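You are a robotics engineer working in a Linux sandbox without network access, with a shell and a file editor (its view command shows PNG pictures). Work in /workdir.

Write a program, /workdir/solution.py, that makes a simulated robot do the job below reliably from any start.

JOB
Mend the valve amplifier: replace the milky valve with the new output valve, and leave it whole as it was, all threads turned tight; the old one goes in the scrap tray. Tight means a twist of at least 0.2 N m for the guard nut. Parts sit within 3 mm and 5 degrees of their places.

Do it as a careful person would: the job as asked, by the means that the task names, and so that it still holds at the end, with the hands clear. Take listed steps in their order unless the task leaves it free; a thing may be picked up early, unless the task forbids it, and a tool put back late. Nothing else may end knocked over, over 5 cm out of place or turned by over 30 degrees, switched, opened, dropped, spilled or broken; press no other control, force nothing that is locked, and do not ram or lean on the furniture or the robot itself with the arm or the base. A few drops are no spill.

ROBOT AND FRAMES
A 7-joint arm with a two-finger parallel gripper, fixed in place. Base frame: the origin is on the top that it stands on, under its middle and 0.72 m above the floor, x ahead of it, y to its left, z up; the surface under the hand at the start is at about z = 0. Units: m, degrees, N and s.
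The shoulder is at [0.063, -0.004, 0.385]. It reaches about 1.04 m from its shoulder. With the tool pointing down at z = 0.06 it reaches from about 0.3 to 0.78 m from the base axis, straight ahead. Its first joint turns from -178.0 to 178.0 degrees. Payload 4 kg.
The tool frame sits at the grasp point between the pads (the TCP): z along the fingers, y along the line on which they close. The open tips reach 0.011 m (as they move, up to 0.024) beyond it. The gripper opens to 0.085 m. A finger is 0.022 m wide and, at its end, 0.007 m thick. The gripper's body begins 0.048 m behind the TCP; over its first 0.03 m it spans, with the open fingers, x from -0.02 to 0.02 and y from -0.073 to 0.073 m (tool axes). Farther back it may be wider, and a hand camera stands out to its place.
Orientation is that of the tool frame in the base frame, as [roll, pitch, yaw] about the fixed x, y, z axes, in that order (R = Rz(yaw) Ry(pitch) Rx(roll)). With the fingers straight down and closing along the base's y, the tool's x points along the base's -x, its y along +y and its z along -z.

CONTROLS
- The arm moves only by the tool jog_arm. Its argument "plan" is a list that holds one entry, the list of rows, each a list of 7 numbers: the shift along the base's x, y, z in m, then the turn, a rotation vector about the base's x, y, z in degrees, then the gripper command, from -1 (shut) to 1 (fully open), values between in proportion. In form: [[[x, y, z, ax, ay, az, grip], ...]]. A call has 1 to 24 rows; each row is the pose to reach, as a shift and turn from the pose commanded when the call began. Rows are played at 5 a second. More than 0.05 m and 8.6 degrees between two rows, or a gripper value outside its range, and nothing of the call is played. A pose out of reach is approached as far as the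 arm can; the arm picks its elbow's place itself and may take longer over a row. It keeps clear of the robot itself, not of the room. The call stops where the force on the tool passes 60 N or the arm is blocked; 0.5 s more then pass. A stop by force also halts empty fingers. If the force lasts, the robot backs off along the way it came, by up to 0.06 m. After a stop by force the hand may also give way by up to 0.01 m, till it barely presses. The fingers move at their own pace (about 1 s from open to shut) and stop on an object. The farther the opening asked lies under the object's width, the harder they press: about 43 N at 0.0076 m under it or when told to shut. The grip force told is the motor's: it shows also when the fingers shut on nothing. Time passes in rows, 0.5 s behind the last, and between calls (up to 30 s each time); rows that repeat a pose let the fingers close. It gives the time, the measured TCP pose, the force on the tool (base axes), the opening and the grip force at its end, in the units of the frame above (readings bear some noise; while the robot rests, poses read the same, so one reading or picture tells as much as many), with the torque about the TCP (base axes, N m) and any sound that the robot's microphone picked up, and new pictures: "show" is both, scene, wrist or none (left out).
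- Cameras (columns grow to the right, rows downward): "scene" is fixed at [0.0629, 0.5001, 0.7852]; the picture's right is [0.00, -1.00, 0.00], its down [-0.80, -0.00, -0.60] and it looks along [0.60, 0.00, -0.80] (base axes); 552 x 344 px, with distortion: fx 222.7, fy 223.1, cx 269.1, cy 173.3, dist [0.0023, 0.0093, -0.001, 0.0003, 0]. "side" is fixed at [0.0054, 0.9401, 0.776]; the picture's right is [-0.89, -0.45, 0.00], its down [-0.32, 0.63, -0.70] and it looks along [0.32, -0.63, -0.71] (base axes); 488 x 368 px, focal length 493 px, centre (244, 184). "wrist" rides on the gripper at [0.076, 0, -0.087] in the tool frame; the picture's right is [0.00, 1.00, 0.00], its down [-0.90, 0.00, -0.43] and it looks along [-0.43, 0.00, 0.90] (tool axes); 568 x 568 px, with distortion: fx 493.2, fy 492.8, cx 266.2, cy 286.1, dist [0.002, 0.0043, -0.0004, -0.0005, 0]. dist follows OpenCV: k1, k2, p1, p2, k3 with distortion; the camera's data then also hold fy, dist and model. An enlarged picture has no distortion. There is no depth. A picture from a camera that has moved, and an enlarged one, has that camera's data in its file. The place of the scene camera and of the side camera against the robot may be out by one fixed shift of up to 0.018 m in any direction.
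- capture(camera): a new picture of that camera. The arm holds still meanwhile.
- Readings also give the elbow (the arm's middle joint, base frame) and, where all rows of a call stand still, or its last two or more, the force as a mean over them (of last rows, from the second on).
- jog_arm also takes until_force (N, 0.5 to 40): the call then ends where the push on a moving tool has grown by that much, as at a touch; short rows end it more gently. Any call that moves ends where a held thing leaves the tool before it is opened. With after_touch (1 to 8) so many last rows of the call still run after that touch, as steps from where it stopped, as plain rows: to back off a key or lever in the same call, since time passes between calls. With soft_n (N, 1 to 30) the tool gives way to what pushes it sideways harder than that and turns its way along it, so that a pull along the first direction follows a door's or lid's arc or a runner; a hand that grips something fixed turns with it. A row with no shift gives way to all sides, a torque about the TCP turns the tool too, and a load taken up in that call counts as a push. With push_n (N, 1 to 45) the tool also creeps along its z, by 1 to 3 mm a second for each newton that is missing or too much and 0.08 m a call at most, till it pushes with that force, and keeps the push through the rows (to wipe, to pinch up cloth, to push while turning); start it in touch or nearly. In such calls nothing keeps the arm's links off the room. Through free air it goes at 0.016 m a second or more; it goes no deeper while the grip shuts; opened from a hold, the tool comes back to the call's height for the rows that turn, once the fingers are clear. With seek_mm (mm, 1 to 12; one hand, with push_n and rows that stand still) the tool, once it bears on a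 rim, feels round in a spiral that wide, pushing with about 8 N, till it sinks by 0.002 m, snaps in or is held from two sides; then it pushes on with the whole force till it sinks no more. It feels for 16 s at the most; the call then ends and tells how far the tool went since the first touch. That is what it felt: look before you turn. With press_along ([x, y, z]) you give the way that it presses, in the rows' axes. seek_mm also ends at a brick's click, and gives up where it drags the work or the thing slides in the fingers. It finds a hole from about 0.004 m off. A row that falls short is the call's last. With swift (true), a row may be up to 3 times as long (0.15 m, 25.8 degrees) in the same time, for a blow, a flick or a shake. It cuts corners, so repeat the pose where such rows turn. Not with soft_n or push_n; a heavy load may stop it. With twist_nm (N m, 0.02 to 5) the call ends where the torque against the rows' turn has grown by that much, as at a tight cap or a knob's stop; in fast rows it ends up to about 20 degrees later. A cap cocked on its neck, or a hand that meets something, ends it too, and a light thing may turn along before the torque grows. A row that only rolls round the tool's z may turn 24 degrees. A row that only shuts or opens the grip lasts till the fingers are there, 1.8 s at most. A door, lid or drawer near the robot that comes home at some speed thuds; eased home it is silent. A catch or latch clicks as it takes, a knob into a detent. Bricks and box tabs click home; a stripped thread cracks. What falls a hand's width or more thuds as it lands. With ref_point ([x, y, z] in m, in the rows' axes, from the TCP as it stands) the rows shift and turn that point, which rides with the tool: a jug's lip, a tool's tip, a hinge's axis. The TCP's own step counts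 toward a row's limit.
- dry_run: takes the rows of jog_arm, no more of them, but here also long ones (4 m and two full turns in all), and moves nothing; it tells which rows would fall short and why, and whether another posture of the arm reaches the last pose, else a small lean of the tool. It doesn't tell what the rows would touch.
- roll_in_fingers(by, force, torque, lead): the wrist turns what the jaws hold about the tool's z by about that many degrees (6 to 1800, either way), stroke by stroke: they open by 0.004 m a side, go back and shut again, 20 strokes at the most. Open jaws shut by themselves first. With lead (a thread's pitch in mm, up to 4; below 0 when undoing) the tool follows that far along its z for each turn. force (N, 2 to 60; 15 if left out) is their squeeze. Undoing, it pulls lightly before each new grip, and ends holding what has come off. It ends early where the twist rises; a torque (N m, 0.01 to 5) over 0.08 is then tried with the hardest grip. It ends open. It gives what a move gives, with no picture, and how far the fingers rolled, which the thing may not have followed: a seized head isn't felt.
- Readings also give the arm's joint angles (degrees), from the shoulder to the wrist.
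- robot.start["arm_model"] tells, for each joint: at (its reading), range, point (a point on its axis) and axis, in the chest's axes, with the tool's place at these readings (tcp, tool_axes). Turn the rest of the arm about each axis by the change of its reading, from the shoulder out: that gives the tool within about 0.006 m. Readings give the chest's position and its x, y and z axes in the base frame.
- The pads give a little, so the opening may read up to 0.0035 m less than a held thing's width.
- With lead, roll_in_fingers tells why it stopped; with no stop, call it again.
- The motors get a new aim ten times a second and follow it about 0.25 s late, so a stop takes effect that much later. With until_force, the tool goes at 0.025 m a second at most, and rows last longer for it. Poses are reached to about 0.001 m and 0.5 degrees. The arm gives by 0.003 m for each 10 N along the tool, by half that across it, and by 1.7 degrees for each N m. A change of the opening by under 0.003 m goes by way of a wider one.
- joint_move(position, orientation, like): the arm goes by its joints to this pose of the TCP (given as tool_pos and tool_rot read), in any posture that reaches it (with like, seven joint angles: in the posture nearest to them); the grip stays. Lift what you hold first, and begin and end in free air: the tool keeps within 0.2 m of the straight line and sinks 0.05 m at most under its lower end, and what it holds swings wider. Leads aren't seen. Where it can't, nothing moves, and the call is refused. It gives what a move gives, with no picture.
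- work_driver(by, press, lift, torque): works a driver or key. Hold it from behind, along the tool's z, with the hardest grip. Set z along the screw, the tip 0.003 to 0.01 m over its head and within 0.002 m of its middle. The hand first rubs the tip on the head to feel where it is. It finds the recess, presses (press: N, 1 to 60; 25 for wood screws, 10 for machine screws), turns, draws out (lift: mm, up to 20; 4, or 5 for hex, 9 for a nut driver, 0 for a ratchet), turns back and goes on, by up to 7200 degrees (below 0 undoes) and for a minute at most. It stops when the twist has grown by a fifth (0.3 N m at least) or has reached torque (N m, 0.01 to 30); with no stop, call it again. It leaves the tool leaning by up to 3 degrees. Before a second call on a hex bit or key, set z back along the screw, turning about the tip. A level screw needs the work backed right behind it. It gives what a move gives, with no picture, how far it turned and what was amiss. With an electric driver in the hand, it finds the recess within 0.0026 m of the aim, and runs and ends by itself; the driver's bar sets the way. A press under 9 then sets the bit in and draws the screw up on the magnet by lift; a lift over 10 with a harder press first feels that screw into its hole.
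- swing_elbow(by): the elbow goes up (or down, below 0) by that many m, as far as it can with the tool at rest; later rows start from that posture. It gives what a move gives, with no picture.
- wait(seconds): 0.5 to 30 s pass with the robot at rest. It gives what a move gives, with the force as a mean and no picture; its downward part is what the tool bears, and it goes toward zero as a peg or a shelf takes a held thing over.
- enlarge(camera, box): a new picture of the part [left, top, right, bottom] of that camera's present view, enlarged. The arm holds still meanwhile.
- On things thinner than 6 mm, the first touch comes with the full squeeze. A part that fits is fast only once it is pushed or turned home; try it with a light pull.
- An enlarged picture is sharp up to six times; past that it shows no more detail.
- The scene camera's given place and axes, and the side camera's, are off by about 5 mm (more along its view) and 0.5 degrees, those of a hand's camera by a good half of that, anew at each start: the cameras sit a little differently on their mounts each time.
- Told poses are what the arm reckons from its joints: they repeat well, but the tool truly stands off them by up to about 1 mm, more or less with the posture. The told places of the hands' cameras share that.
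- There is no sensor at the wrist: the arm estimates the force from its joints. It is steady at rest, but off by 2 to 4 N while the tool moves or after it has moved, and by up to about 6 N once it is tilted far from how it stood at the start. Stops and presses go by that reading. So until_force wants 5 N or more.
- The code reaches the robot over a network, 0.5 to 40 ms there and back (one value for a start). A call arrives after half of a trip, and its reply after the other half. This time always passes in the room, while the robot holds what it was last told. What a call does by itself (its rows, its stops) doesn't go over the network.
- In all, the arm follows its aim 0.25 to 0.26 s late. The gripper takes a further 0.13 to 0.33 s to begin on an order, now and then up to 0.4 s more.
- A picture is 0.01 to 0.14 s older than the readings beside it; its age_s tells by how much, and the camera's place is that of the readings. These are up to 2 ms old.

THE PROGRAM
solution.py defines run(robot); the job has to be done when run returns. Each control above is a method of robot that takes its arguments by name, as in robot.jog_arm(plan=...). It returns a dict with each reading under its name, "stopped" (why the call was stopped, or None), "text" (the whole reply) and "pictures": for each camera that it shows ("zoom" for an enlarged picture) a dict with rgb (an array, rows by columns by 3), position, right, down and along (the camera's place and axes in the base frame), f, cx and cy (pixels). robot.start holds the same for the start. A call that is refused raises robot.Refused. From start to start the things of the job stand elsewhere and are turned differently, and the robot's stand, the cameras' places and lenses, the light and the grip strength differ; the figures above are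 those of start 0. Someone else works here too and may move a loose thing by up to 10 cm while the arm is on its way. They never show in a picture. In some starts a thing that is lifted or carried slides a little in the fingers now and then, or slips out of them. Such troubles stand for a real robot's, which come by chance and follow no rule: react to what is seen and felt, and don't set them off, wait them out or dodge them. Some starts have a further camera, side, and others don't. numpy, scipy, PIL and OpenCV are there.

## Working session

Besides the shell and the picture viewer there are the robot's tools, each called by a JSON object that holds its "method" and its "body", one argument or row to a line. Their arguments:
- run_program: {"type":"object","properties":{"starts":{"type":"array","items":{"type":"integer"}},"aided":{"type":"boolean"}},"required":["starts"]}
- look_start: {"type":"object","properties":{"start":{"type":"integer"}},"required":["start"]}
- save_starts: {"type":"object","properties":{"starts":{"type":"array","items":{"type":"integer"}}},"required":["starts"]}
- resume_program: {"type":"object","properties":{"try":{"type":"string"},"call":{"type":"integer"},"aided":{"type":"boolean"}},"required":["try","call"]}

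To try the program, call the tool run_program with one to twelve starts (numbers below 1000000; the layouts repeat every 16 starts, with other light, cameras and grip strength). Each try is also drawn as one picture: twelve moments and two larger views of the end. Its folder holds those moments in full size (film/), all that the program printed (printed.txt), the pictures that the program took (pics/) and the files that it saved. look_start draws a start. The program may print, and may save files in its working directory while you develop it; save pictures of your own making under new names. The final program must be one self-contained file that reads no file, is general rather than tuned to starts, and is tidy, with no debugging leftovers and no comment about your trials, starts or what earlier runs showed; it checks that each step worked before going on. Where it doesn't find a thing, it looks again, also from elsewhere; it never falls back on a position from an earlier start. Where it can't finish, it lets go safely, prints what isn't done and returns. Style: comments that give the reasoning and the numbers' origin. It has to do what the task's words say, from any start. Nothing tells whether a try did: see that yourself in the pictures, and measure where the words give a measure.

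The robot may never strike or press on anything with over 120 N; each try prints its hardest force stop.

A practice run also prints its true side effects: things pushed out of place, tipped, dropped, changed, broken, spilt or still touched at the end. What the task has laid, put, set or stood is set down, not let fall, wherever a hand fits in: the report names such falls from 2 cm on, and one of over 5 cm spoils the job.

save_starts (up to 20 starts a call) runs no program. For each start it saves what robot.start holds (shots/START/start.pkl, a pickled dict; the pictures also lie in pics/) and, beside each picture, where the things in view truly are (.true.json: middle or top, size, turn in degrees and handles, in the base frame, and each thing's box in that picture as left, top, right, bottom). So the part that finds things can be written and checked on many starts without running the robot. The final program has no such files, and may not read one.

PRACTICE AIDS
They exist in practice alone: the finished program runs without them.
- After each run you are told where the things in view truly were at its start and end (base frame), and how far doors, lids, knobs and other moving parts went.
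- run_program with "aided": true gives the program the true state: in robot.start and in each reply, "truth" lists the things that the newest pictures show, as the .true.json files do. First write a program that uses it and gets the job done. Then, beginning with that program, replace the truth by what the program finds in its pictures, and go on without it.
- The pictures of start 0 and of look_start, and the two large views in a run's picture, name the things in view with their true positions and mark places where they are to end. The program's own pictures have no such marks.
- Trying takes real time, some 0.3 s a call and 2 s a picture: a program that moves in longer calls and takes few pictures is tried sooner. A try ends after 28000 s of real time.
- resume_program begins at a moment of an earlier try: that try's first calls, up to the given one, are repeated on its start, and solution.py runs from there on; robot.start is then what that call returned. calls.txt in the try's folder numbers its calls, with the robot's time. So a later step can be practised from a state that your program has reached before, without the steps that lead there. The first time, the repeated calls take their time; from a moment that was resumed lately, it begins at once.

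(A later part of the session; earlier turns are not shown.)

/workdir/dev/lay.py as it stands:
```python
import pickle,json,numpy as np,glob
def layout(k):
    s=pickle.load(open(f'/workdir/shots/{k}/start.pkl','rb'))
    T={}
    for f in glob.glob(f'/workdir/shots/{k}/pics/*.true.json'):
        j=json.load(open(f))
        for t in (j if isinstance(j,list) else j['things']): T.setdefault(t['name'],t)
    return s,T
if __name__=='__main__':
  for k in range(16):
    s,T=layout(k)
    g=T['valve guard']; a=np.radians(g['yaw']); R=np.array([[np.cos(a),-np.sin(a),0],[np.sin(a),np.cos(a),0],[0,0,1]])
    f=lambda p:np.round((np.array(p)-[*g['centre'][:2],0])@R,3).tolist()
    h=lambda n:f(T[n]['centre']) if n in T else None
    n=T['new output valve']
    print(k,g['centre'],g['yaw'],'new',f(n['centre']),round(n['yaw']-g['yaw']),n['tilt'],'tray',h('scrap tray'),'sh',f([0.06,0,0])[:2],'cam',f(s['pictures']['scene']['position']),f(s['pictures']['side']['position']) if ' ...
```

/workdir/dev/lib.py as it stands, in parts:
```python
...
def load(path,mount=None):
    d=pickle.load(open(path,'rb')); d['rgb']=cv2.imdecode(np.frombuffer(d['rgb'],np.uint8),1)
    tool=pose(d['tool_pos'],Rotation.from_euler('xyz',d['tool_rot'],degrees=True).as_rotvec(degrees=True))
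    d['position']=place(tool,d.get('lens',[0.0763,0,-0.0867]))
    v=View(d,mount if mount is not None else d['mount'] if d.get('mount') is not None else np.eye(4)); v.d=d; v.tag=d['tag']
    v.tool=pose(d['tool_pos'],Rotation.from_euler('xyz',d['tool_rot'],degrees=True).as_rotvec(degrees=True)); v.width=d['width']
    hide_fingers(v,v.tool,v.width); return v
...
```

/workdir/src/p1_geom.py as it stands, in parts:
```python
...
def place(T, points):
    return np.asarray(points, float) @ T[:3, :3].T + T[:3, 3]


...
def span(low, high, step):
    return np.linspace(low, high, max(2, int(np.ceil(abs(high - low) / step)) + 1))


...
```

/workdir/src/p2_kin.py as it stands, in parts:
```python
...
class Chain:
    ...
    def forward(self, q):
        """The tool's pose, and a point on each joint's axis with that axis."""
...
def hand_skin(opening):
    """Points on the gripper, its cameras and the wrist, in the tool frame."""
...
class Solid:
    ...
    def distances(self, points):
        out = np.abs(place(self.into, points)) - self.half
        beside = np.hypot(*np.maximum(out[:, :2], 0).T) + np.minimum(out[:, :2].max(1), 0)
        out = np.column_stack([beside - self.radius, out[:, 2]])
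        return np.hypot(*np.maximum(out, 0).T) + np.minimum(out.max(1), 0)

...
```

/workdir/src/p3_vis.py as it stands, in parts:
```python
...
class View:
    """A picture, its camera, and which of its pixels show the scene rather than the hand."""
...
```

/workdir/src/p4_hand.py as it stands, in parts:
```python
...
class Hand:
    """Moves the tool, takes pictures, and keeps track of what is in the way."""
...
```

{"method": "run_program", "body": {
  "starts": [48,49,50,51,52,53,54,55,56,57,58,59],
  "aided": false
}}

```text
start 48: the program ran to its end; ended at 1031 s after 463 calls; force stops 0; side effects: none; picture: runs/037_start48/film.png
truly, at the start (base frame, m): valve guard middle [0.29, 0.39, 0.158], turned -90.0 degrees; rectifier valve middle [0.29, 0.446, 0.111], turned -90.0 degrees; new output valve middle [0.381, 0.635, 0.025], turned 28.0 degrees; red driver valve middle [0.29, 0.334, 0.111], turned -90.0 degrees; guard nut middle [0.29, 0.495, 0.172], turned -90.0 degrees; guard nut middle [0.29, 0.285, 0.172], turned -90.0 degrees; milky valve middle [0.29, 0.39, 0.111], turned -90.0 degrees; scrap tray inside top [0.315, 0.168, 0.013], turned -90.0 degrees; boom microphone middle [0.58, 0.08, 0.287], turned 90.0 degrees; amplifier leaflet middle [0.599, 0.465, 0.133], turned -82.0 degrees
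truly, at the end (base frame, m): valve guard middle [0.29, 0.39, 0.158], turned -90.0 degrees; rectifier valve middle [0.29, 0.446, 0.111], turned -90.0 degrees; new output valve middle [0.29, 0.39, 0.111], turned -151.0 degrees; red driver valve middle [0.29, 0.334, 0.111], turned -90.0 degrees; guard nut middle [0.29, 0.495, 0.172], turned 4.0 degrees; guard nut middle [0.29, 0.285, 0.172], turned -139.0 degrees; milky valve middle [0.311, 0.171, 0.028], turned -45.0 degrees; scrap tray inside top [0.315, 0.168, 0.013], turned -90.0 degrees; valve amplifier middle [0.319, 0.39, 0.092], turned -90.0 degrees; red work board middle [0.315, 0.39, 0.013], turned -90.0 degrees; scrap tray middle [0.315, 0.168, 0.023], turned -90.0 degrees; boom microphone middle [0.58, 0.08, 0.287], turned 90.0 degrees; amplifier leaflet middle [0.599, 0.465, 0.133], turned -82.0 degrees
The amplifier is mended.

start 49: the program ran to its end; ended at 951 s after 423 calls; force stops 0; side effects: none; picture: runs/037_start49/film.png
truly, at the start (base frame, m): valve guard middle [0.552, 0.212, 0.158], turned -135.0 degrees; rectifier valve middle [0.591, 0.252, 0.111], turned -135.0 degrees; new output valve middle [0.782, 0.334, 0.025], turned 163.0 degrees; red driver valve middle [0.512, 0.172, 0.111], turned -135.0 degrees; guard nut middle [0.626, 0.286, 0.172], turned -135.0 degrees; guard nut middle [0.477, 0.138, 0.172], turned -135.0 degrees; milky valve middle [0.552, 0.212, 0.111], turned -135.0 degrees; scrap tray inside top [0.412, 0.037, 0.013], turned -135.0 degrees; boom microphone middle [0.537, -0.212, 0.287], turned 45.0 degrees; scrap tray middle [0.412, 0.037, 0.023], turned -135.0 degrees; valve amplifier middle [0.572, 0.192, 0.092], turned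 -135.0 degrees
truly, at the end (base frame, m): valve guard middle [0.552, 0.212, 0.158], turned -135.0 degrees; rectifier valve middle [0.591, 0.252, 0.111], turned -135.0 degrees; new output valve middle [0.552, 0.212, 0.111], turned -91.0 degrees; red driver valve middle [0.512, 0.172, 0.111], turned -135.0 degrees; guard nut middle [0.626, 0.286, 0.172], turned 148.0 degrees; guard nut middle [0.478, 0.137, 0.172], turned -54.0 degrees; milky valve middle [0.415, 0.039, 0.028], turned 0.0 degrees; scrap tray inside top [0.412, 0.037, 0.013], turned -135.0 degrees; valve amplifier middle [0.572, 0.191, 0.092], turned -135.0 degrees; red work board middle [0.569, 0.194, 0.013], turned -135.0 degrees; scrap tray middle [0.412, 0.037, 0.023], turned -135.0 degrees; boom microphone middle [0.537, -0.212, 0.287], turned 45.0 degrees
Trying again: the new valve has to be gripped another way.
The amplifier is mended.

start 50: the program ran to its end; ended at 953 s after 426 calls; force stops 0; side effects: none; picture: runs/037_start50/film.png
truly, at the start (base frame, m): valve guard middle [0.481, 0.141, 0.158], turned -135.0 degrees; rectifier valve middle [0.52, 0.181, 0.111], turned -135.0 degrees; new output valve middle [0.716, 0.248, 0.024], turned 89.0 degrees; red driver valve middle [0.441, 0.102, 0.111], turned -135.0 degrees; guard nut middle [0.555, 0.216, 0.172], turned -135.0 degrees; guard nut middle [0.407, 0.067, 0.172], turned -135.0 degrees; milky valve middle [0.481, 0.141, 0.111], turned -135.0 degrees; scrap tray inside top [0.342, -0.033, 0.013], turned -135.0 degrees
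truly, at the end (base frame, m): valve guard middle [0.481, 0.141, 0.158], turned -135.0 degrees; rectifier valve middle [0.52, 0.181, 0.111], turned -135.0 degrees; new output valve middle [0.481, 0.141, 0.111], turned 31.0 degrees; red driver valve middle [0.442, 0.101, 0.111], turned -135.0 degrees; guard nut middle [0.555, 0.216, 0.172], turned 143.0 degrees; guard nut middle [0.407, 0.067, 0.172], turned -45.0 degrees; milky valve middle [0.341, -0.038, 0.028], turned -90.0 degrees; scrap tray inside top [0.342, -0.033, 0.013], turned -135.0 degrees; valve amplifier middle [0.502, 0.121, 0.092], turned -135.0 degrees; red work board middle [0.499, 0.124, 0.013], turned -135.0 degrees; scrap tray middle [0.342, -0.033, 0.023], turned -135.0 degrees; boom microphone middle [0.467, -0.283, 0.287], turned 45.0 degrees; amplifier leaflet middle [0.743, -0.037, 0.133], turned -130.0 degrees
Trying again: the new valve has to be gripped another way.
The amplifier is mended.

start 51: the program ran to its end; ended at 949 s after 430 calls; force stops 0; side effects: none; picture: runs/037_start51/film.png
truly, at the start (base frame, m): valve guard middle [0.552, 0.141, 0.158], turned -135.0 degrees; rectifier valve middle [0.591, 0.181, 0.111], turned -135.0 degrees; new output valve middle [0.623, 0.345, 0.025], turned 91.0 degrees; red driver valve middle [0.512, 0.102, 0.111], turned -135.0 degrees; guard nut middle [0.626, 0.216, 0.172], turned -135.0 degrees; guard nut middle [0.477, 0.067, 0.172], turned -135.0 degrees; milky valve middle [0.552, 0.141, 0.111], turned -135.0 degrees; scrap tray inside top [0.412, -0.033, 0.013], turned -135.0 degrees; valve amplifier middle [0.572, 0.121, 0.092], turned -135.0 degrees; red work board middle [0.569, 0.124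, 0.013], turned -135.0 degrees
truly, at the end (base frame, m): valve guard middle [0.552, 0.141, 0.158], turned -135.0 degrees; rectifier valve middle [0.591, 0.181, 0.111], turned -135.0 degrees; new output valve middle [0.552, 0.141, 0.111], turned 30.0 degrees; red driver valve middle [0.512, 0.102, 0.111], turned -135.0 degrees; guard nut middle [0.626, 0.215, 0.172], turned -34.0 degrees; guard nut middle [0.477, 0.067, 0.172], turned -47.0 degrees; milky valve middle [0.407, -0.032, 0.028], turned -180.0 degrees; scrap tray inside top [0.412, -0.033, 0.013], turned -135.0 degrees; valve amplifier middle [0.572, 0.121, 0.092], turned -135.0 degrees; red work board middle [0.569, 0.123, 0.013], turned -135.0 degrees; scrap tray middle [0.412, -0.033, 0.023], turned -135.0 degrees; boom microphone middle [0.537, -0.283, 0.287], turned 45.0 degrees
The amplifier is mended.

start 52: the program ran to its end; ended at 923 s after 404 calls; force stops 0; side effects: none; picture: runs/037_start52/film.png
truly, at the start (base frame, m): valve guard middle [0.516, 0.106, 0.158], turned -135.0 degrees; rectifier valve middle [0.556, 0.146, 0.111], turned -135.0 degrees; new output valve middle [0.616, 0.303, 0.024], turned -94.0 degrees; red driver valve middle [0.477, 0.066, 0.111], turned -135.0 degrees; guard nut middle [0.59, 0.18, 0.172], turned -135.0 degrees; guard nut middle [0.442, 0.032, 0.172], turned -135.0 degrees; milky valve middle [0.516, 0.106, 0.111], turned -135.0 degrees; scrap tray inside top [0.377, -0.069, 0.013], turned -135.0 degrees; valve amplifier middle [0.537, 0.085, 0.092], turned -135.0 degrees; red work board middle [0.534, 0.088, 0.013], turned -135.0 degrees
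truly, at the end (base frame, m): valve guard middle [0.516, 0.106, 0.158], turned -135.0 degrees; rectifier valve middle [0.556, 0.145, 0.111], turned -135.0 degrees; new output valve middle [0.516, 0.106, 0.111], turned 30.0 degrees; red driver valve middle [0.477, 0.066, 0.111], turned -135.0 degrees; guard nut middle [0.59, 0.18, 0.172], turned -38.0 degrees; guard nut middle [0.442, 0.032, 0.172], turned 151.0 degrees; milky valve middle [0.377, -0.072, 0.028], turned -90.0 degrees; scrap tray inside top [0.377, -0.069, 0.013], turned -135.0 degrees; valve amplifier middle [0.537, 0.085, 0.092], turned -135.0 degrees; red work board middle [0.534, 0.088, 0.013], turned -135.0 degrees; scrap tray middle [0.377, -0.069, 0.023], turned -135.0 degrees; amplifier leaflet middle [0.737, -0.103, 0.133], turned -135.0 degrees; boom microphone middle [0.502, -0.318, 0.287], turned 45.0 degrees
The amplifier is mended.

start 53: the program ran to its end; ended at 975 s after 433 calls; force stops 0; side effects: none; picture: runs/037_start53/film.png
truly, at the start (base frame, m): valve guard middle [0.516, 0.106, 0.158], turned -135.0 degrees; rectifier valve middle [0.556, 0.146, 0.111], turned -135.0 degrees; new output valve middle [0.709, 0.245, 0.025], turned -178.0 degrees; red driver valve middle [0.477, 0.066, 0.111], turned -135.0 degrees; guard nut middle [0.59, 0.18, 0.172], turned -135.0 degrees; guard nut middle [0.442, 0.032, 0.172], turned -135.0 degrees; milky valve middle [0.516, 0.106, 0.111], turned -135.0 degrees; scrap tray inside top [0.377, -0.069, 0.013], turned -135.0 degrees
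truly, at the end (base frame, m): valve guard middle [0.516, 0.106, 0.158], turned -135.0 degrees; rectifier valve middle [0.556, 0.146, 0.111], turned -135.0 degrees; new output valve middle [0.517, 0.106, 0.111], turned 30.0 degrees; red driver valve middle [0.477, 0.066, 0.111], turned -135.0 degrees; guard nut middle [0.591, 0.18, 0.172], turned -38.0 degrees; guard nut middle [0.442, 0.032, 0.172], turned -38.0 degrees; milky valve middle [0.377, -0.072, 0.028], turned -90.0 degrees; scrap tray inside top [0.377, -0.069, 0.013], turned -135.0 degrees; valve amplifier middle [0.537, 0.086, 0.092], turned -135.0 degrees; red work board middle [0.534, 0.088, 0.013], turned -135.0 degrees; scrap tray middle [0.377, -0.069, 0.023], turned -135.0 degrees; amplifier leaflet middle [0.751, -0.1, 0.133], turned -135.0 degrees; boom microphone middle [0.502, -0.318, 0.287], turned 45.0 degrees
Trying again: the new valve has to be gripped another way.
The amplifier is mended.

start 54: the program ran to its end; ended at 59 s after 11 calls; force stops 0; side effects: none; picture: runs/037_start54/film.png
truly, at the start (base frame, m): valve guard middle [0.29, 0.49, 0.158], turned -90.0 degrees; rectifier valve middle [0.29, 0.546, 0.111], turned -90.0 degrees; new output valve middle [0.256, 0.769, 0.023], turned -9.0 degrees; red driver valve middle [0.29, 0.434, 0.111], turned -90.0 degrees; guard nut middle [0.29, 0.595, 0.172], turned -90.0 degrees; guard nut middle [0.29, 0.385, 0.172], turned -90.0 degrees; milky valve middle [0.29, 0.49, 0.111], turned -90.0 degrees; scrap tray inside top [0.315, 0.268, 0.013], turned -90.0 degrees; valve amplifier middle [0.319, 0.49, 0.092], turned -90.0 degrees
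truly, at the end (base frame, m): valve guard middle [0.29, 0.49, 0.158], turned -90.0 degrees; rectifier valve middle [0.29, 0.546, 0.111], turned -90.0 degrees; new output valve middle [0.256, 0.769, 0.023], turned -9.0 degrees; red driver valve middle [0.29, 0.434, 0.111], turned -90.0 degrees; guard nut middle [0.29, 0.595, 0.172], turned -90.0 degrees; guard nut middle [0.29, 0.385, 0.172], turned -90.0 degrees; milky valve middle [0.29, 0.49, 0.111], turned -90.0 degrees; scrap tray inside top [0.315, 0.268, 0.013], turned -90.0 degrees
Could not find the amplifier and the new valve: the amplifier is nowhere to be seen.
Not done: find the amplifier and the new valve; keep the new valve from rolling away; take off the first nut; take off the second nut; take off the guard; find the milky valve; find the scrap tray; put the milky valve in the scrap tray; plug in the new valve; put the guard back; tighten the second nut; tighten the first nut; withdraw the hand

start 55: the program ran to its end; ended at 1008 s after 446 calls; force stops 0; side effects: none; picture: runs/037_start55/film.png
truly, at the start (base frame, m): valve guard middle [0.29, 0.39, 0.158], turned -90.0 degrees; rectifier valve middle [0.29, 0.446, 0.111], turned -90.0 degrees; new output valve middle [0.353, 0.637, 0.025], turned -106.0 degrees; red driver valve middle [0.29, 0.334, 0.111], turned -90.0 degrees; guard nut middle [0.29, 0.495, 0.172], turned -90.0 degrees; guard nut middle [0.29, 0.285, 0.172], turned -90.0 degrees; milky valve middle [0.29, 0.39, 0.111], turned -90.0 degrees; scrap tray inside top [0.315, 0.168, 0.013], turned -90.0 degrees; boom microphone middle [0.58, 0.08, 0.287], turned 90.0 degrees; scrap tray middle [0.315, 0.168, 0.023], turned -90.0 degrees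; valve amplifier middle [0.319, 0.39, 0.092], turned -90.0 degrees
truly, at the end (base frame, m): valve guard middle [0.291, 0.391, 0.158], turned -90.0 degrees; rectifier valve middle [0.29, 0.446, 0.111], turned -90.0 degrees; new output valve middle [0.29, 0.39, 0.111], turned 77.0 degrees; red driver valve middle [0.29, 0.334, 0.111], turned -90.0 degrees; guard nut middle [0.29, 0.495, 0.172], turned 2.0 degrees; guard nut middle [0.291, 0.285, 0.172], turned -164.0 degrees; milky valve middle [0.312, 0.171, 0.028], turned -46.0 degrees; scrap tray inside top [0.315, 0.168, 0.013], turned -90.0 degrees; valve amplifier middle [0.319, 0.39, 0.092], turned -90.0 degrees; red work board middle [0.315, 0.39, 0.013], turned -90.0 degrees; scrap tray middle [0.315, 0.168, 0.023], turned -90.0 degrees; boom microphone middle [0.58, 0.08, 0.287], turned 90.0 degrees; amplifier leaflet middle [0.603, 0.483, 0.133], turned -97.0 degrees
The amplifier is mended.

start 56: the program ran to its end; ended at 938 s after 408 calls; force stops 0; side effects: none; picture: runs/037_start56/film.png
truly, at the start (base frame, m): valve guard middle [0.446, 0.106, 0.158], turned -135.0 degrees; rectifier valve middle [0.485, 0.146, 0.111], turned -135.0 degrees; new output valve middle [0.662, 0.227, 0.024], turned -126.0 degrees; red driver valve middle [0.406, 0.066, 0.111], turned -135.0 degrees; guard nut middle [0.52, 0.18, 0.172], turned -135.0 degrees; guard nut middle [0.371, 0.032, 0.172], turned -135.0 degrees; milky valve middle [0.446, 0.106, 0.111], turned -135.0 degrees; scrap tray inside top [0.306, -0.069, 0.013], turned -135.0 degrees; valve amplifier middle [0.466, 0.085, 0.092], turned -135.0 degrees; red work board middle [0.463, 0.088, 0.013], turned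 -135.0 degrees; boom microphone middle [0.431, -0.318, 0.287], turned 45.0 degrees; amplifier leaflet middle [0.723, -0.049, 0.133], turned -131.0 degrees
truly, at the end (base frame, m): valve guard middle [0.447, 0.105, 0.158], turned -135.0 degrees; rectifier valve middle [0.485, 0.145, 0.111], turned -135.0 degrees; new output valve middle [0.446, 0.105, 0.111], turned 59.0 degrees; red driver valve middle [0.406, 0.066, 0.111], turned -135.0 degrees; guard nut middle [0.52, 0.18, 0.172], turned -36.0 degrees; guard nut middle [0.372, 0.031, 0.172], turned 128.0 degrees; milky valve middle [0.307, -0.073, 0.028], turned -105.0 degrees; scrap tray inside top [0.307, -0.069, 0.013], turned -135.0 degrees; valve amplifier middle [0.466, 0.085, 0.092], turned -135.0 degrees; red work board middle [0.463, 0.088, 0.013], turned -135.0 degrees; scrap tray middle [0.307, -0.069, 0.023], turned -135.0 degrees; boom microphone middle [0.431, -0.318, 0.287], turned 45.0 degrees; amplifier leaflet middle [0.723, -0.049, 0.133], turned -131.0 degrees
The amplifier is mended.

start 57: the program ran to its end; ended at 966 s after 429 calls; force stops 0; side effects: none; picture: runs/037_start57/film.png
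truly, at the start (base frame, m): valve guard middle [0.481, 0.141, 0.158], turned -135.0 degrees; rectifier valve middle [0.52, 0.181, 0.111], turned -135.0 degrees; new output valve middle [0.58, 0.363, 0.024], turned 115.0 degrees; red driver valve middle [0.441, 0.102, 0.111], turned -135.0 degrees; guard nut middle [0.555, 0.216, 0.172], turned -135.0 degrees; guard nut middle [0.407, 0.067, 0.172], turned -135.0 degrees; milky valve middle [0.481, 0.141, 0.111], turned -135.0 degrees; scrap tray inside top [0.342, -0.033, 0.013], turned -135.0 degrees
truly, at the end (base frame, m): valve guard middle [0.482, 0.141, 0.158], turned -135.0 degrees; rectifier valve middle [0.521, 0.181, 0.111], turned -135.0 degrees; new output valve middle [0.481, 0.141, 0.111], turned 30.0 degrees; red driver valve middle [0.442, 0.101, 0.111], turned -135.0 degrees; guard nut middle [0.555, 0.215, 0.172], turned 144.0 degrees; guard nut middle [0.407, 0.067, 0.172], turned -45.0 degrees; milky valve middle [0.342, -0.037, 0.028], turned -90.0 degrees; scrap tray inside top [0.342, -0.033, 0.013], turned -135.0 degrees; valve amplifier middle [0.502, 0.121, 0.092], turned -135.0 degrees; red work board middle [0.499, 0.124, 0.013], turned -135.0 degrees; scrap tray middle [0.342, -0.033, 0.023], turned -135.0 degrees; amplifier leaflet middle [0.721, -0.054, 0.133], turned -143.0 degrees; boom microphone middle [0.467, -0.283, 0.287], turned 45.0 degrees
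The amplifier is mended.

start 58: the program ran to its end; ended at 945 s after 424 calls; force stops 0; side effects: none; picture: runs/037_start58/film.png
truly, at the start (base frame, m): valve guard middle [0.29, 0.49, 0.158], turned -90.0 degrees; rectifier valve middle [0.29, 0.546, 0.111], turned -90.0 degrees; new output valve middle [0.235, 0.746, 0.024], turned -141.0 degrees; red driver valve middle [0.29, 0.434, 0.111], turned -90.0 degrees; guard nut middle [0.29, 0.595, 0.172], turned -90.0 degrees; guard nut middle [0.29, 0.385, 0.172], turned -90.0 degrees; milky valve middle [0.29, 0.49, 0.111], turned -90.0 degrees; scrap tray inside top [0.315, 0.268, 0.013], turned -90.0 degrees; boom microphone middle [0.58, 0.18, 0.287], turned 90.0 degrees; scrap tray middle [0.315, 0.268, 0.023], turned -90.0 degrees; stage towel middle [0.447, -0.049, 0.026], its own corners [[0.515, -0.021, 0.003], [0.471, -0.153, 0.007], [0.414, -0.143, 0.035], [0.4, 0.086, 0.005]], 25% lying open; purple sock middle [0.377, -0.047, 0.002], its own corners (two of the hem, then the upper outer ends) [[0.242, 0.081, 0.006], [0.33, -0.117, 0.001], [0.552, -0.131, 0.002], [0.552, -0.056, 0.007]], the middle of its top edge [0.359, -0.024, 0.002], 100% lying open; guitar cloth middle [0.313, -0.086, 0.026], its own corners [[0.307, 0.019, 0.005], [0.269, -0.087, 0.005], [0.381, -0.162, 0.013], [0.368, -0.076, 0.009]], 28% lying open
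truly, at the end (base frame, m): valve guard middle [0.29, 0.49, 0.158], turned -90.0 degrees; rectifier valve middle [0.29, 0.546, 0.111], turned -90.0 degrees; new output valve middle [0.291, 0.49, 0.111], turned 104.0 degrees; red driver valve middle [0.29, 0.434, 0.111], turned -90.0 degrees; guard nut middle [0.29, 0.595, 0.172], turned -169.0 degrees; guard nut middle [0.29, 0.385, 0.172], turned 9.0 degrees; milky valve middle [0.315, 0.273, 0.028], turned -60.0 degrees; scrap tray inside top [0.315, 0.268, 0.013], turned -90.0 degrees; valve amplifier middle [0.319, 0.49, 0.092], turned -90.0 degrees; red work board middle [0.315, 0.49, 0.013], turned -90.0 degrees; scrap tray middle [0.315, 0.268, 0.023], turned -90.0 degrees; boom microphone middle [0.58, 0.18, 0.287], turned 90.0 degrees
Trying again: the new valve has to be gripped another way.
The amplifier is mended.

start 59: the program ran to its end; ended at 933 s after 419 calls; force stops 0; side effects: none; picture: runs/037_start59/film.png
truly, at the start (base frame, m): valve guard middle [0.516, 0.177, 0.158], turned -135.0 degrees; rectifier valve middle [0.556, 0.216, 0.111], turned -135.0 degrees; new output valve middle [0.749, 0.321, 0.025], turned 31.0 degrees; red driver valve middle [0.477, 0.137, 0.111], turned -135.0 degrees; guard nut middle [0.59, 0.251, 0.172], turned -135.0 degrees; guard nut middle [0.442, 0.102, 0.172], turned -135.0 degrees; milky valve middle [0.516, 0.177, 0.111], turned -135.0 degrees; scrap tray inside top [0.377, 0.002, 0.013], turned -135.0 degrees; valve amplifier middle [0.537, 0.156, 0.092], turned -135.0 degrees; red work board middle [0.534, 0.159, 0.013], turned -135.0 degrees; scrap tray middle [0.377, 0.002, 0.023], turned -135.0 degrees
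truly, at the end (base frame, m): valve guard middle [0.517, 0.177, 0.158], turned -135.0 degrees; rectifier valve middle [0.556, 0.217, 0.111], turned -135.0 degrees; new output valve middle [0.517, 0.177, 0.111], turned 31.0 degrees; red driver valve middle [0.477, 0.137, 0.111], turned -135.0 degrees; guard nut middle [0.591, 0.251, 0.172], turned 147.0 degrees; guard nut middle [0.442, 0.103, 0.172], turned -40.0 degrees; milky valve middle [0.378, 0.006, 0.028], turned -105.0 degrees; scrap tray inside top [0.377, 0.002, 0.013], turned -135.0 degrees; valve amplifier middle [0.537, 0.157, 0.092], turned -135.0 degrees; red work board middle [0.534, 0.159, 0.013], turned -135.0 degrees; scrap tray middle [0.377, 0.002, 0.023], turned -135.0 degrees; boom microphone middle [0.502, -0.248, 0.287], turned 45.0 degrees; amplifier leaflet middle [0.78, 0.002, 0.133], turned -134.0 degrees
The amplifier is mended.
```

```bash
cd /workdir && cat runs/037_start54/calls.txt; ls runs/037_start54/pics; cat runs/037_start54/pics/000_scene.json; echo; cat runs/037_start54/pics/000_wrist.json; ls shots | tr '\n' ' '; sed -n 1,60p dev/mock.py
```

```text
1 10.7 s capture
2 10.7 s capture
3 19.7 s capture
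4 19.7 s capture
5 31.0 s capture
6 31.1 s capture
7 36.9 s capture
8 36.9 s capture
9 51.2 s capture
10 51.3 s capture
11 58.6 s jog_arm
000_scene.json
000_scene.png
000_side.json
000_side.png
000_wrist.json
000_wrist.png
001_wrist.json
001_wrist.png
003_scene.json
003_scene.png
004_wrist.json
004_wrist.png
006_scene.json
006_scene.png
007_wrist.json
007_wrist.png
009_scene.json
009_scene.png
010_wrist.json
010_wrist.png
012_scene.json
012_scene.png
013_wrist.json
013_wrist.png
015_scene.json
015_scene.png
{"position": [0.052, 0.5053, 0.7817], "right": [0.9369, -0.3496, 0.0], "down": [-0.3371, -0.9034, -0.2651], "along": [0.0927, 0.2484, -0.9642], "f": 232.8, "cx": 269.1, "cy": 173.3, "fy": 233.2, "dist": [0.0023, 0.0093, -0.001, 0.0003, 0], "model": "radial", "age_s": 0.081}
{"position": [-0.0258, 0.4168, 0.4711], "right": [-0.001, 1.0, 0.0023], "down": [0.9028, -0.0001, 0.43], "along": [0.43, 0.0024, -0.9028], "f": 493.2, "cx": 266.2, "cy": 286.1, "fy": 492.8, "dist": [0.002, 0.0043, -0.0004, -0.0005, 0], "model": "radial", "age_s": 0.1}0 1 10 11 12 13 14 15 2 3 4 5 6 7 8 9 # planning-only test: no physics, no pictures
exec(open('/workdir/dev/lib.py').read())
class Robot:
    class Refused(Exception): pass
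    def __init__(s,start):
        s.start=start; s.ch=Chain(start); s.q=np.array(start['joint angles']); s.t=0; s.w=0.085; s.hand=None; s.minroom=(1,''); s.n=0
        s.T=pose(start['tool_pos'],Rotation.from_euler('xyz',start['tool_rot'],degrees=True).as_rotvec(degrees=True)); s.tag=''; s.grab=0; s.qmax=0
    def rep(s,stop=None,**k):
        s.n+=1
        return dict(tool_pos=s.T[:3,3],tool_rot=Rotation.from_matrix(s.T[:3,:3]).as_euler('xyz',degrees=True),gripper_width=s.w,stopped=stop,text=stop or '',**{'joint angles':s.q},**k)
    def jog_arm(s,plan,**o):
        T0=s.T; rows=plan[0]
        for r in rows:
            T=shifted(turned(T0,r[3:6]),r[:3]); q=s.ch.follow(s.q,T)
            if q is None: print('   OUT OF REACH',s.tag,T[:3,3],s.q); raise Failure('reach')
            s.q=q; s.T=T; s.t+=0.2; s.w=max((r[6]+1)/2*FULL_OPENING,s.grab)
        s.minroom=min(s.minroom,(s.hand.arm_clearance(s.q),s.tag)); s.t+=0.5+(0.8 if len(rows)==1 else 0)
        return s.rep(heard='snap')
    def joint_move(s,position,orientation,like):
        s.t+=1+np.abs(np.array(like)-s.q).max()/40
        s.T=pose(position,Rotation.from_euler('xyz',orientation,degrees=True).as_rotvec(degrees=True)); s.q=np.array(like); return s.rep()
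    def roll_in_fingers(s,**k): s.t+=45; return s.rep('the twist at the wrist rose to the torque asked for')
class FakeView:
    clear=None
    def __init__(s,cam): s.cam=cam
    def unblackness(s): return np.ones(3)
    def pixels(s,p): return p
    def lookup(s,im,p): return np.ones(len(p),bool),np.ones(len(p),bool)
class MHand(Hand):
    def look(s,*a): return FakeView(s.tool)
    def feel(s,target,force=7,stride=0.003):
        if target[2,3]<s.aim[2,3] and s.part is not None:
            s.move(shifted(s.aim,-min(HOVER,s.aim[2,3]-target[2,3])*Z),stride); return 0.0
        s.move(target,stride); return 0.0
class MJob(Job):
    def __init__(s,robot,amp,truth):
        s.hand=MHand(robot); robot.hand=s.hand; s.true=truth; s.amp=amp; s.pulls=0; s.notes=[]
    def locate_amplifier(s): s.settle_amplifier(s.amp); assert s.hand.look_down_on(place(s.amp,GUARD_TOP*Z),0.32)
    def find(s,part):
        T=s.true.get(part.name,part.pose); c=place(T,part.middle)
        if s.hand.look_down_on(c*[1,1,0]) is None: s.notes.append('noview '+part.name)
        s.settle(part,T); s.true.pop(part.name,None)
    def find_tray(s):
        s.tray=s.true.get('tray',s.amp@pose((*TRAY_AT,0))); s.hand.solids.update(tray_solids(s.tray))
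        if s.hand.look_down_on(s.tray[:3,3]) is None: s.notes.append('noview tray')
    def domes(s):
        assert s.hand.look_down_on(place(s.amp,0.155*Z),0.2); return {x:5.0*(x==s.true.get('socket',0)) for x in SOCKETS_X}
    def close_on(s,part,*a):
        s.hand.robot.grab={Nut:0.025,Guard:0.05,Valve:0.0285}[type(part)]; Job.close_on(s,part,*a)
        if isinstance(part,Valve):
            h=s.hand.held; p=place(inverse(h),[0,0,0.012]); s.notes.append('%s lean %.0f along %.0f str %.0f'%(part.name[:3],np.degrees(np.arccos(-h[2,2])),p[2]*1000,s.hand.chain.strain(s.hand.joints)))
            if p[2]<0.045: s.hand.robot.grab=s.hand.width=0.032
    def nudge(s,part,a):
        Job.nudge(s,part,a); d=part.near-part.centre(); s.notes.append('NUDGE%s'%np.round(d@s.amp[:3,:3],2)); part.pose=shifted(part.pose,d)
    def feels_upright(s,nut,grasp): return True
    def nut_holds(s): return s.hand.robot.tag.startswith('tight')
    def open_hand(s,*a):
        s.hand.robot.grab=0; Job.open_hand(s,*a)
    def set_down(s,*a):
        p=s.hand.part; r=Job.set_down(s,*a); s.notes.append('%s@%s'%(p.name[:3],np.round(place(inverse(s.amp),p.centre())[:2],2))); return r
```

View /workdir/runs/037_start54/film.png

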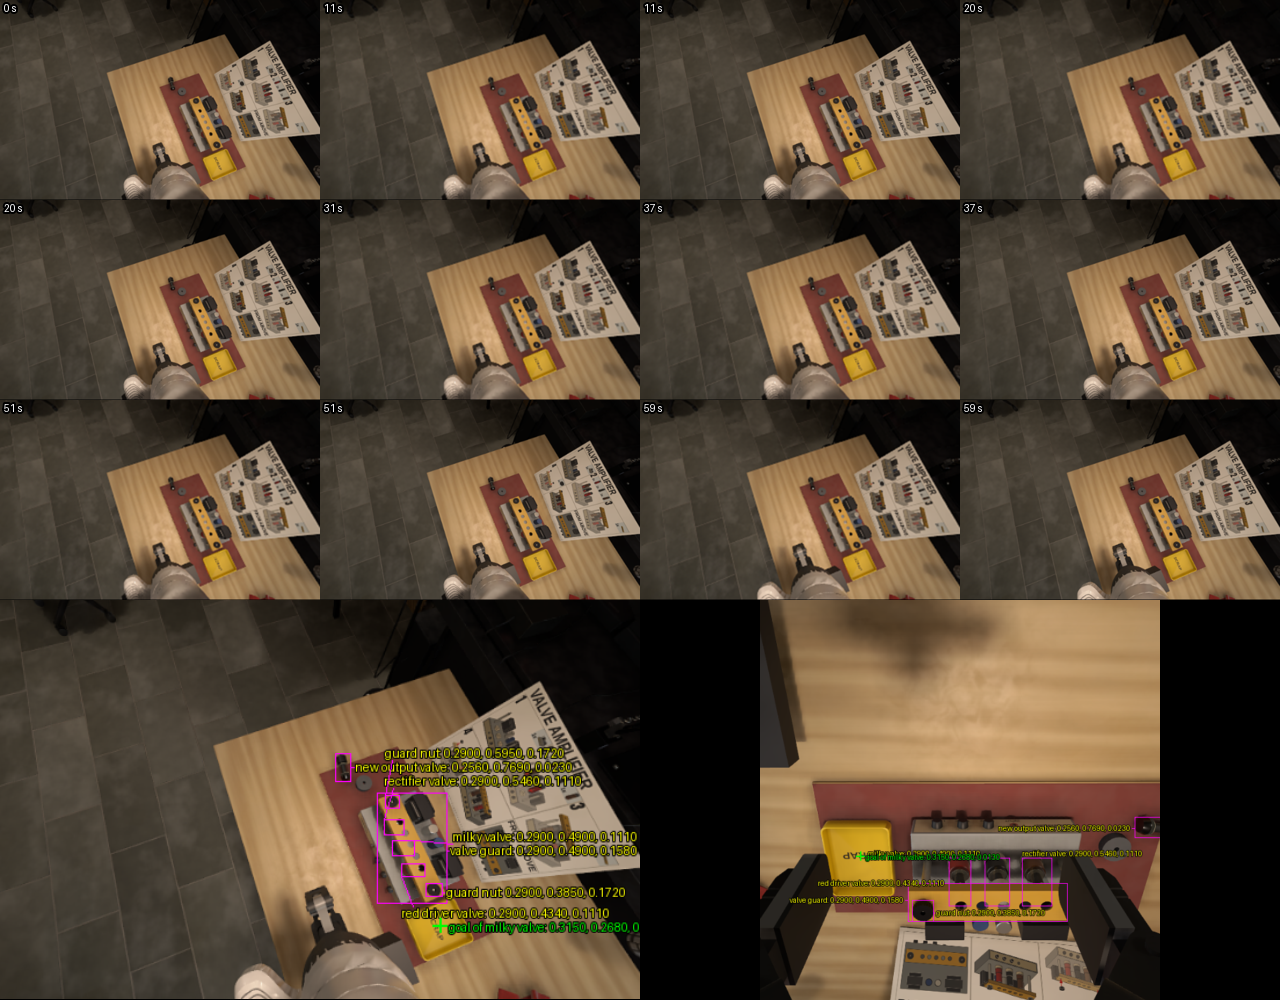

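{"method": "save_starts", "body": {
  "starts": [54]
}}

```text
shots/54: start.pkl, pics/000_scene.true.json, pics/000_wrist.true.json, pics/000_side.true.json
```

```bash
cd /workdir && sed -n 60,120p dev/mock.py; cat > /tmp/a.py <<'EOF'
exec(open('/workdir/dev/lib.py').read())
class R: pass
for k in (54,6):
    r=R(); r.start=pickle.load(open(f'/workdir/shots/{k}/start.pkl','rb'))
    h=Hand(r); print(k,r.start['tool_pos'],h.joints,{n:np.round(p['position'],2) for n,p in r.start['pictures'].items()})
    print([ (round(s,2),T[:3,3]) for s,T in map(spot_amplifier,[View(p) for p in r.start['pictures'].values()])])
    pts=place(h.tool,hand_skin(h.width)); print({n:round(s.distances(pts).min(),3) for n,s in h.solids.items()})
    _,j,_=h.chain.forward(h.joints); t=span(0,1,0.1)[:,None]
    links=np.vstack([j[a]+t*(j[b]-j[a]) for a,b in((1,3),(3,5))]); print({n:round(s.distances(links).min()-0.055,3) for n,s in h.solids.items()}); print(j)
EOF
python3 /tmp/a.py
```

```text
        p=s.hand.part; r=Job.set_down(s,*a); s.notes.append('%s@%s'%(p.name[:3],np.round(place(inverse(s.amp),p.centre())[:2],2))); return r
for c in (Nut,Guard,Valve):
    c.sight=lambda s,h:s.pose; c.measure=lambda s,h:h.held
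def setup(k):
    st,T=layout(k); g=T['valve guard']; amp=pose([*g['centre'][:2],0],[0,0,g['yaw']]); n=T['new output valve']
    ax=level(n['yaw']-90+DIRS.get(k,0)); true={'new valve':frame(np.array(n['centre'])-ax*0.0445,ax,-Z)}
    return st,amp,true
DIRS={}
def trial(st,amp,true,only=None):
    r=Robot(st); j=MJob(r,amp,true); t=time.time(); out='ok'
    for i,(name,step) in enumerate(j.steps()):
        r.tag=name
        try: j.persist(step)
        except Failure as e: out='FAIL %s: %s'%(name,e); break
        if only and i>=only: break
    return j,'%s t%.0f n%d cpu%.0f room %.0f %s'%(out,r.t,r.n,time.time()-t,r.minroom[0]*1000,' '.join(j.notes))
if __name__=='__main__':
    for k in map(int,sys.argv[1:]):
        for d in (0,180):
            DIRS[k]=d; print(k,d,trial(*setup(k))[1],flush=True)
54 [0.0496, 0.4168, 0.3843] [89.7 16.2 -2.  91.4  0.6 72.3 88.2] {'scene': array([0.05, 0.51, 0.78]), 'wrist': array([-0.03,  0.42,  0.47]), 'side': array([-0.07,  1.08,  0.73])}
[(np.float64(0.82), array([0.28, 0.49, 0.  ])), (np.float64(0.7), array([0.29, 0.49, 0.  ])), (np.float64(0.76), array([0.3 , 0.48, 0.  ]))]
{'table': np.float64(0.373), "robot's plate": np.float64(0.313), 'mast': np.float64(0.178), ('camera', 0): np.float64(0.011), ('camera', 1): np.float64(0.593)}
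{'table': np.float64(0.33), "robot's plate": np.float64(0.23), 'mast': np.float64(0.032), ('camera', 0): np.float64(0.027), ('camera', 1): np.float64(0.587)}
[[ 0.06 -0.    0.26]
 [ 0.07 -0.    0.39]
 [ 0.07  0.06  0.59]
 [ 0.07  0.12  0.79]
 [ 0.05  0.32  0.73]
 [ 0.05  0.42  0.69]
 [ 0.05  0.42  0.53]]
6 [0.0766, 0.3677, 0.4648] [86.6  7.5 -0.7 87.5  0.  84.9 92.8] {'scene': array([0.05, 0.64, 0.78]), 'wrist': array([-0.  ,  0.37,  0.55]), 'side': array([-0.3 ,  1.34,  0.86])}
[(np.float64(0.83), array([0.28, 0.49, 0.  ])), (np.float64(0.7), array([0.29, 0.49, 0.  ])), (np.float64(0.64), array([0.29, 0.47, 0.  ]))]
{'table': np.float64(0.454), "robot's plate": np.float64(0.368), 'mast': np.float64(0.139), ('camera', 0): np.float64(0.195), ('camera', 1): np.float64(0.942)}
{'table': np.float64(0.33), "robot's plate": np.float64(0.23), 'mast': np.float64(0.038), ('camera', 0): np.float64(0.19), ('camera', 1): np.float64(0.948)}
[[ 0.06  0.    0.26]
 [ 0.07 -0.    0.38]
 [ 0.07  0.03  0.59]
 [ 0.07  0.05  0.8 ]
 [ 0.07  0.26  0.78]
 [ 0.08  0.37  0.77]
 [ 0.08  0.37  0.61]]
```

{"method": "save_starts", "body": {
  "starts": [100,101,102,103,104,105,106,107,108,109,110,111,112,113,114,115,116,117,118,119]
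}}

```text
shots/100: start.pkl, pics/000_scene.true.json, pics/000_wrist.true.json, pics/000_side.true.json
shots/101: start.pkl, pics/000_scene.true.json, pics/000_wrist.true.json, pics/000_side.true.json
shots/102: start.pkl, pics/000_scene.true.json, pics/000_wrist.true.json, pics/000_side.true.json
shots/103: start.pkl, pics/000_scene.true.json, pics/000_wrist.true.json, pics/000_side.true.json
shots/104: start.pkl, pics/000_scene.true.json, pics/000_wrist.true.json, pics/000_side.true.json
shots/105: start.pkl, pics/000_scene.true.json, pics/000_wrist.true.json, pics/000_side.true.json
shots/106: start.pkl, pics/000_scene.true.json, pics/000_wrist.true.json, pics/000_side.true.json
shots/107: start.pkl, pics/000_scene.true.json, pics/000_wrist.true.json, pics/000_side.true.json
shots/108: start.pkl, pics/000_scene.true.json, pics/000_wrist.true.json, pics/000_side.true.json
shots/109: start.pkl, pics/000_scene.true.json, pics/000_wrist.true.json, pics/000_side.true.json
shots/110: start.pkl, pics/000_scene.true.json, pics/000_wrist.true.json, pics/000_side.true.json
shots/111: start.pkl, pics/000_scene.true.json, pics/000_wrist.true.json, pics/000_side.true.json
shots/112: start.pkl, pics/000_scene.true.json, pics/000_wrist.true.json, pics/000_side.true.json
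shots/113: start.pkl, pics/000_scene.true.json, pics/000_wrist.true.json, pics/000_side.true.json
shots/114: start.pkl, pics/000_scene.true.json, pics/000_wrist.true.json, pics/000_side.true.json
shots/115: start.pkl, pics/000_scene.true.json, pics/000_wrist.true.json, pics/000_side.true.json
shots/116: start.pkl, pics/000_scene.true.json, pics/000_wrist.true.json, pics/000_side.true.json
shots/117: start.pkl, pics/000_scene.true.json, pics/000_wrist.true.json, pics/000_side.true.json
shots/118: start.pkl, pics/000_scene.true.json, pics/000_wrist.true.json, pics/000_side.true.json
shots/119: start.pkl, pics/000_scene.true.json, pics/000_wrist.true.json, pics/000_side.true.json
```

{"method": "save_starts", "body": {
  "starts": [120,121,122,123,124,125,126,127,128,129,130,131,132,133,134,135,136,137,138,139]
}}

```text
shots/120: start.pkl, pics/000_scene.true.json, pics/000_wrist.true.json, pics/000_side.true.json
shots/121: start.pkl, pics/000_scene.true.json, pics/000_wrist.true.json, pics/000_side.true.json
shots/122: start.pkl, pics/000_scene.true.json, pics/000_wrist.true.json, pics/000_side.true.json
shots/123: start.pkl, pics/000_scene.true.json, pics/000_wrist.true.json, pics/000_side.true.json
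shots/124: start.pkl, pics/000_scene.true.json, pics/000_wrist.true.json, pics/000_side.true.json
shots/125: start.pkl, pics/000_scene.true.json, pics/000_wrist.true.json, pics/000_side.true.json
shots/126: start.pkl, pics/000_scene.true.json, pics/000_wrist.true.json, pics/000_side.true.json
shots/127: start.pkl, pics/000_scene.true.json, pics/000_wrist.true.json, pics/000_side.true.json
shots/128: start.pkl, pics/000_scene.true.json, pics/000_wrist.true.json, pics/000_side.true.json
shots/129: start.pkl, pics/000_scene.true.json, pics/000_wrist.true.json, pics/000_side.true.json
shots/130: start.pkl, pics/000_scene.true.json, pics/000_wrist.true.json, pics/000_side.true.json
shots/131: start.pkl, pics/000_scene.true.json, pics/000_wrist.true.json, pics/000_side.true.json
shots/132: start.pkl, pics/000_scene.true.json, pics/000_wrist.true.json, pics/000_side.true.json
shots/133: start.pkl, pics/000_scene.true.json, pics/000_wrist.true.json, pics/000_side.true.json
shots/134: start.pkl, pics/000_scene.true.json, pics/000_wrist.true.json, pics/000_side.true.json
shots/135: start.pkl, pics/000_scene.true.json, pics/000_wrist.true.json, pics/000_side.true.json
shots/136: start.pkl, pics/000_scene.true.json, pics/000_wrist.true.json, pics/000_side.true.json
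shots/137: start.pkl, pics/000_scene.true.json, pics/000_wrist.true.json, pics/000_side.true.json
shots/138: start.pkl, pics/000_scene.true.json, pics/000_wrist.true.json, pics/000_side.true.json
shots/139: start.pkl, pics/000_scene.true.json, pics/000_wrist.true.json, pics/000_side.true.json
```

{"method": "save_starts", "body": {
  "starts": [140,141,142,143,144,145,146,147,148,149,150,151,152,153,154,155,156,157,158,159]
}}

```text
shots/140: start.pkl, pics/000_scene.true.json, pics/000_wrist.true.json, pics/000_side.true.json
shots/141: start.pkl, pics/000_scene.true.json, pics/000_wrist.true.json, pics/000_side.true.json
shots/142: start.pkl, pics/000_scene.true.json, pics/000_wrist.true.json, pics/000_side.true.json
shots/143: start.pkl, pics/000_scene.true.json, pics/000_wrist.true.json, pics/000_side.true.json
shots/144: start.pkl, pics/000_scene.true.json, pics/000_wrist.true.json, pics/000_side.true.json
shots/145: start.pkl, pics/000_scene.true.json, pics/000_wrist.true.json, pics/000_side.true.json
shots/146: start.pkl, pics/000_scene.true.json, pics/000_wrist.true.json, pics/000_side.true.json
shots/147: start.pkl, pics/000_scene.true.json, pics/000_wrist.true.json, pics/000_side.true.json
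shots/148: start.pkl, pics/000_scene.true.json, pics/000_wrist.true.json, pics/000_side.true.json
shots/149: start.pkl, pics/000_scene.true.json, pics/000_wrist.true.json, pics/000_side.true.json
shots/150: start.pkl, pics/000_scene.true.json, pics/000_wrist.true.json, pics/000_side.true.json
shots/151: start.pkl, pics/000_scene.true.json, pics/000_wrist.true.json, pics/000_side.true.json
shots/152: start.pkl, pics/000_scene.true.json, pics/000_wrist.true.json, pics/000_side.true.json
shots/153: start.pkl, pics/000_scene.true.json, pics/000_wrist.true.json, pics/000_side.true.json
shots/154: start.pkl, pics/000_scene.true.json, pics/000_wrist.true.json, pics/000_side.true.json
shots/155: start.pkl, pics/000_scene.true.json, pics/000_wrist.true.json, pics/000_side.true.json
shots/156: start.pkl, pics/000_scene.true.json, pics/000_wrist.true.json, pics/000_side.true.json
shots/157: start.pkl, pics/000_scene.true.json, pics/000_wrist.true.json, pics/000_side.true.json
shots/158: start.pkl, pics/000_scene.true.json, pics/000_wrist.true.json, pics/000_side.true.json
shots/159: start.pkl, pics/000_scene.true.json, pics/000_wrist.true.json, pics/000_side.true.json
```

{"method": "save_starts", "body": {
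  "starts": [160,161,162,163,164,165,166,167,168,169,170,171,172,173,174,175,176,177,178,179]
}}

```text
shots/160: start.pkl, pics/000_scene.true.json, pics/000_wrist.true.json, pics/000_side.true.json
shots/161: start.pkl, pics/000_scene.true.json, pics/000_wrist.true.json, pics/000_side.true.json
shots/162: start.pkl, pics/000_scene.true.json, pics/000_wrist.true.json, pics/000_side.true.json
shots/163: start.pkl, pics/000_scene.true.json, pics/000_wrist.true.json, pics/000_side.true.json
shots/164: start.pkl, pics/000_scene.true.json, pics/000_wrist.true.json, pics/000_side.true.json
shots/165: start.pkl, pics/000_scene.true.json, pics/000_wrist.true.json, pics/000_side.true.json
shots/166: start.pkl, pics/000_scene.true.json, pics/000_wrist.true.json, pics/000_side.true.json
shots/167: start.pkl, pics/000_scene.true.json, pics/000_wrist.true.json, pics/000_side.true.json
shots/168: start.pkl, pics/000_scene.true.json, pics/000_wrist.true.json, pics/000_side.true.json
shots/169: start.pkl, pics/000_scene.true.json, pics/000_wrist.true.json, pics/000_side.true.json
shots/170: start.pkl, pics/000_scene.true.json, pics/000_wrist.true.json, pics/000_side.true.json
shots/171: start.pkl, pics/000_scene.true.json, pics/000_wrist.true.json, pics/000_side.true.json
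shots/172: start.pkl, pics/000_scene.true.json, pics/000_wrist.true.json, pics/000_side.true.json
shots/173: start.pkl, pics/000_scene.true.json, pics/000_wrist.true.json, pics/000_side.true.json
shots/174: start.pkl, pics/000_scene.true.json, pics/000_wrist.true.json, pics/000_side.true.json
shots/175: start.pkl, pics/000_scene.true.json, pics/000_wrist.true.json, pics/000_side.true.json
shots/176: start.pkl, pics/000_scene.true.json, pics/000_wrist.true.json, pics/000_side.true.json
shots/177: start.pkl, pics/000_scene.true.json, pics/000_wrist.true.json, pics/000_side.true.json
shots/178: start.pkl, pics/000_scene.true.json, pics/000_wrist.true.json, pics/000_side.true.json
shots/179: start.pkl, pics/000_scene.true.json, pics/000_wrist.true.json, pics/000_side.true.json
```

```bash
cd /workdir && cat dev/lay.py
```

```text
import pickle,json,numpy as np,glob
def layout(k):
    s=pickle.load(open(f'/workdir/shots/{k}/start.pkl','rb'))
    T={}
    for f in glob.glob(f'/workdir/shots/{k}/pics/*.true.json'):
        j=json.load(open(f))
        for t in (j if isinstance(j,list) else j['things']): T.setdefault(t['name'],t)
    return s,T
if __name__=='__main__':
  for k in range(16):
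    s,T=layout(k)
    g=T['valve guard']; a=np.radians(g['yaw']); R=np.array([[np.cos(a),-np.sin(a),0],[np.sin(a),np.cos(a),0],[0,0,1]])
    f=lambda p:np.round((np.array(p)-[*g['centre'][:2],0])@R,3).tolist()
    h=lambda n:f(T[n]['centre']) if n in T else None
    n=T['new output valve']
    print(k,g['centre'],g['yaw'],'new',f(n['centre']),round(n['yaw']-g['yaw']),n['tilt'],'tray',h('scrap tray'),'sh',f([0.06,0,0])[:2],'cam',f(s['pictures']['scene']['position']),f(s['pictures']['side']['position']) if 'side' in s['pictures'] else None,'tcp',f(s['tool_pos']))
```

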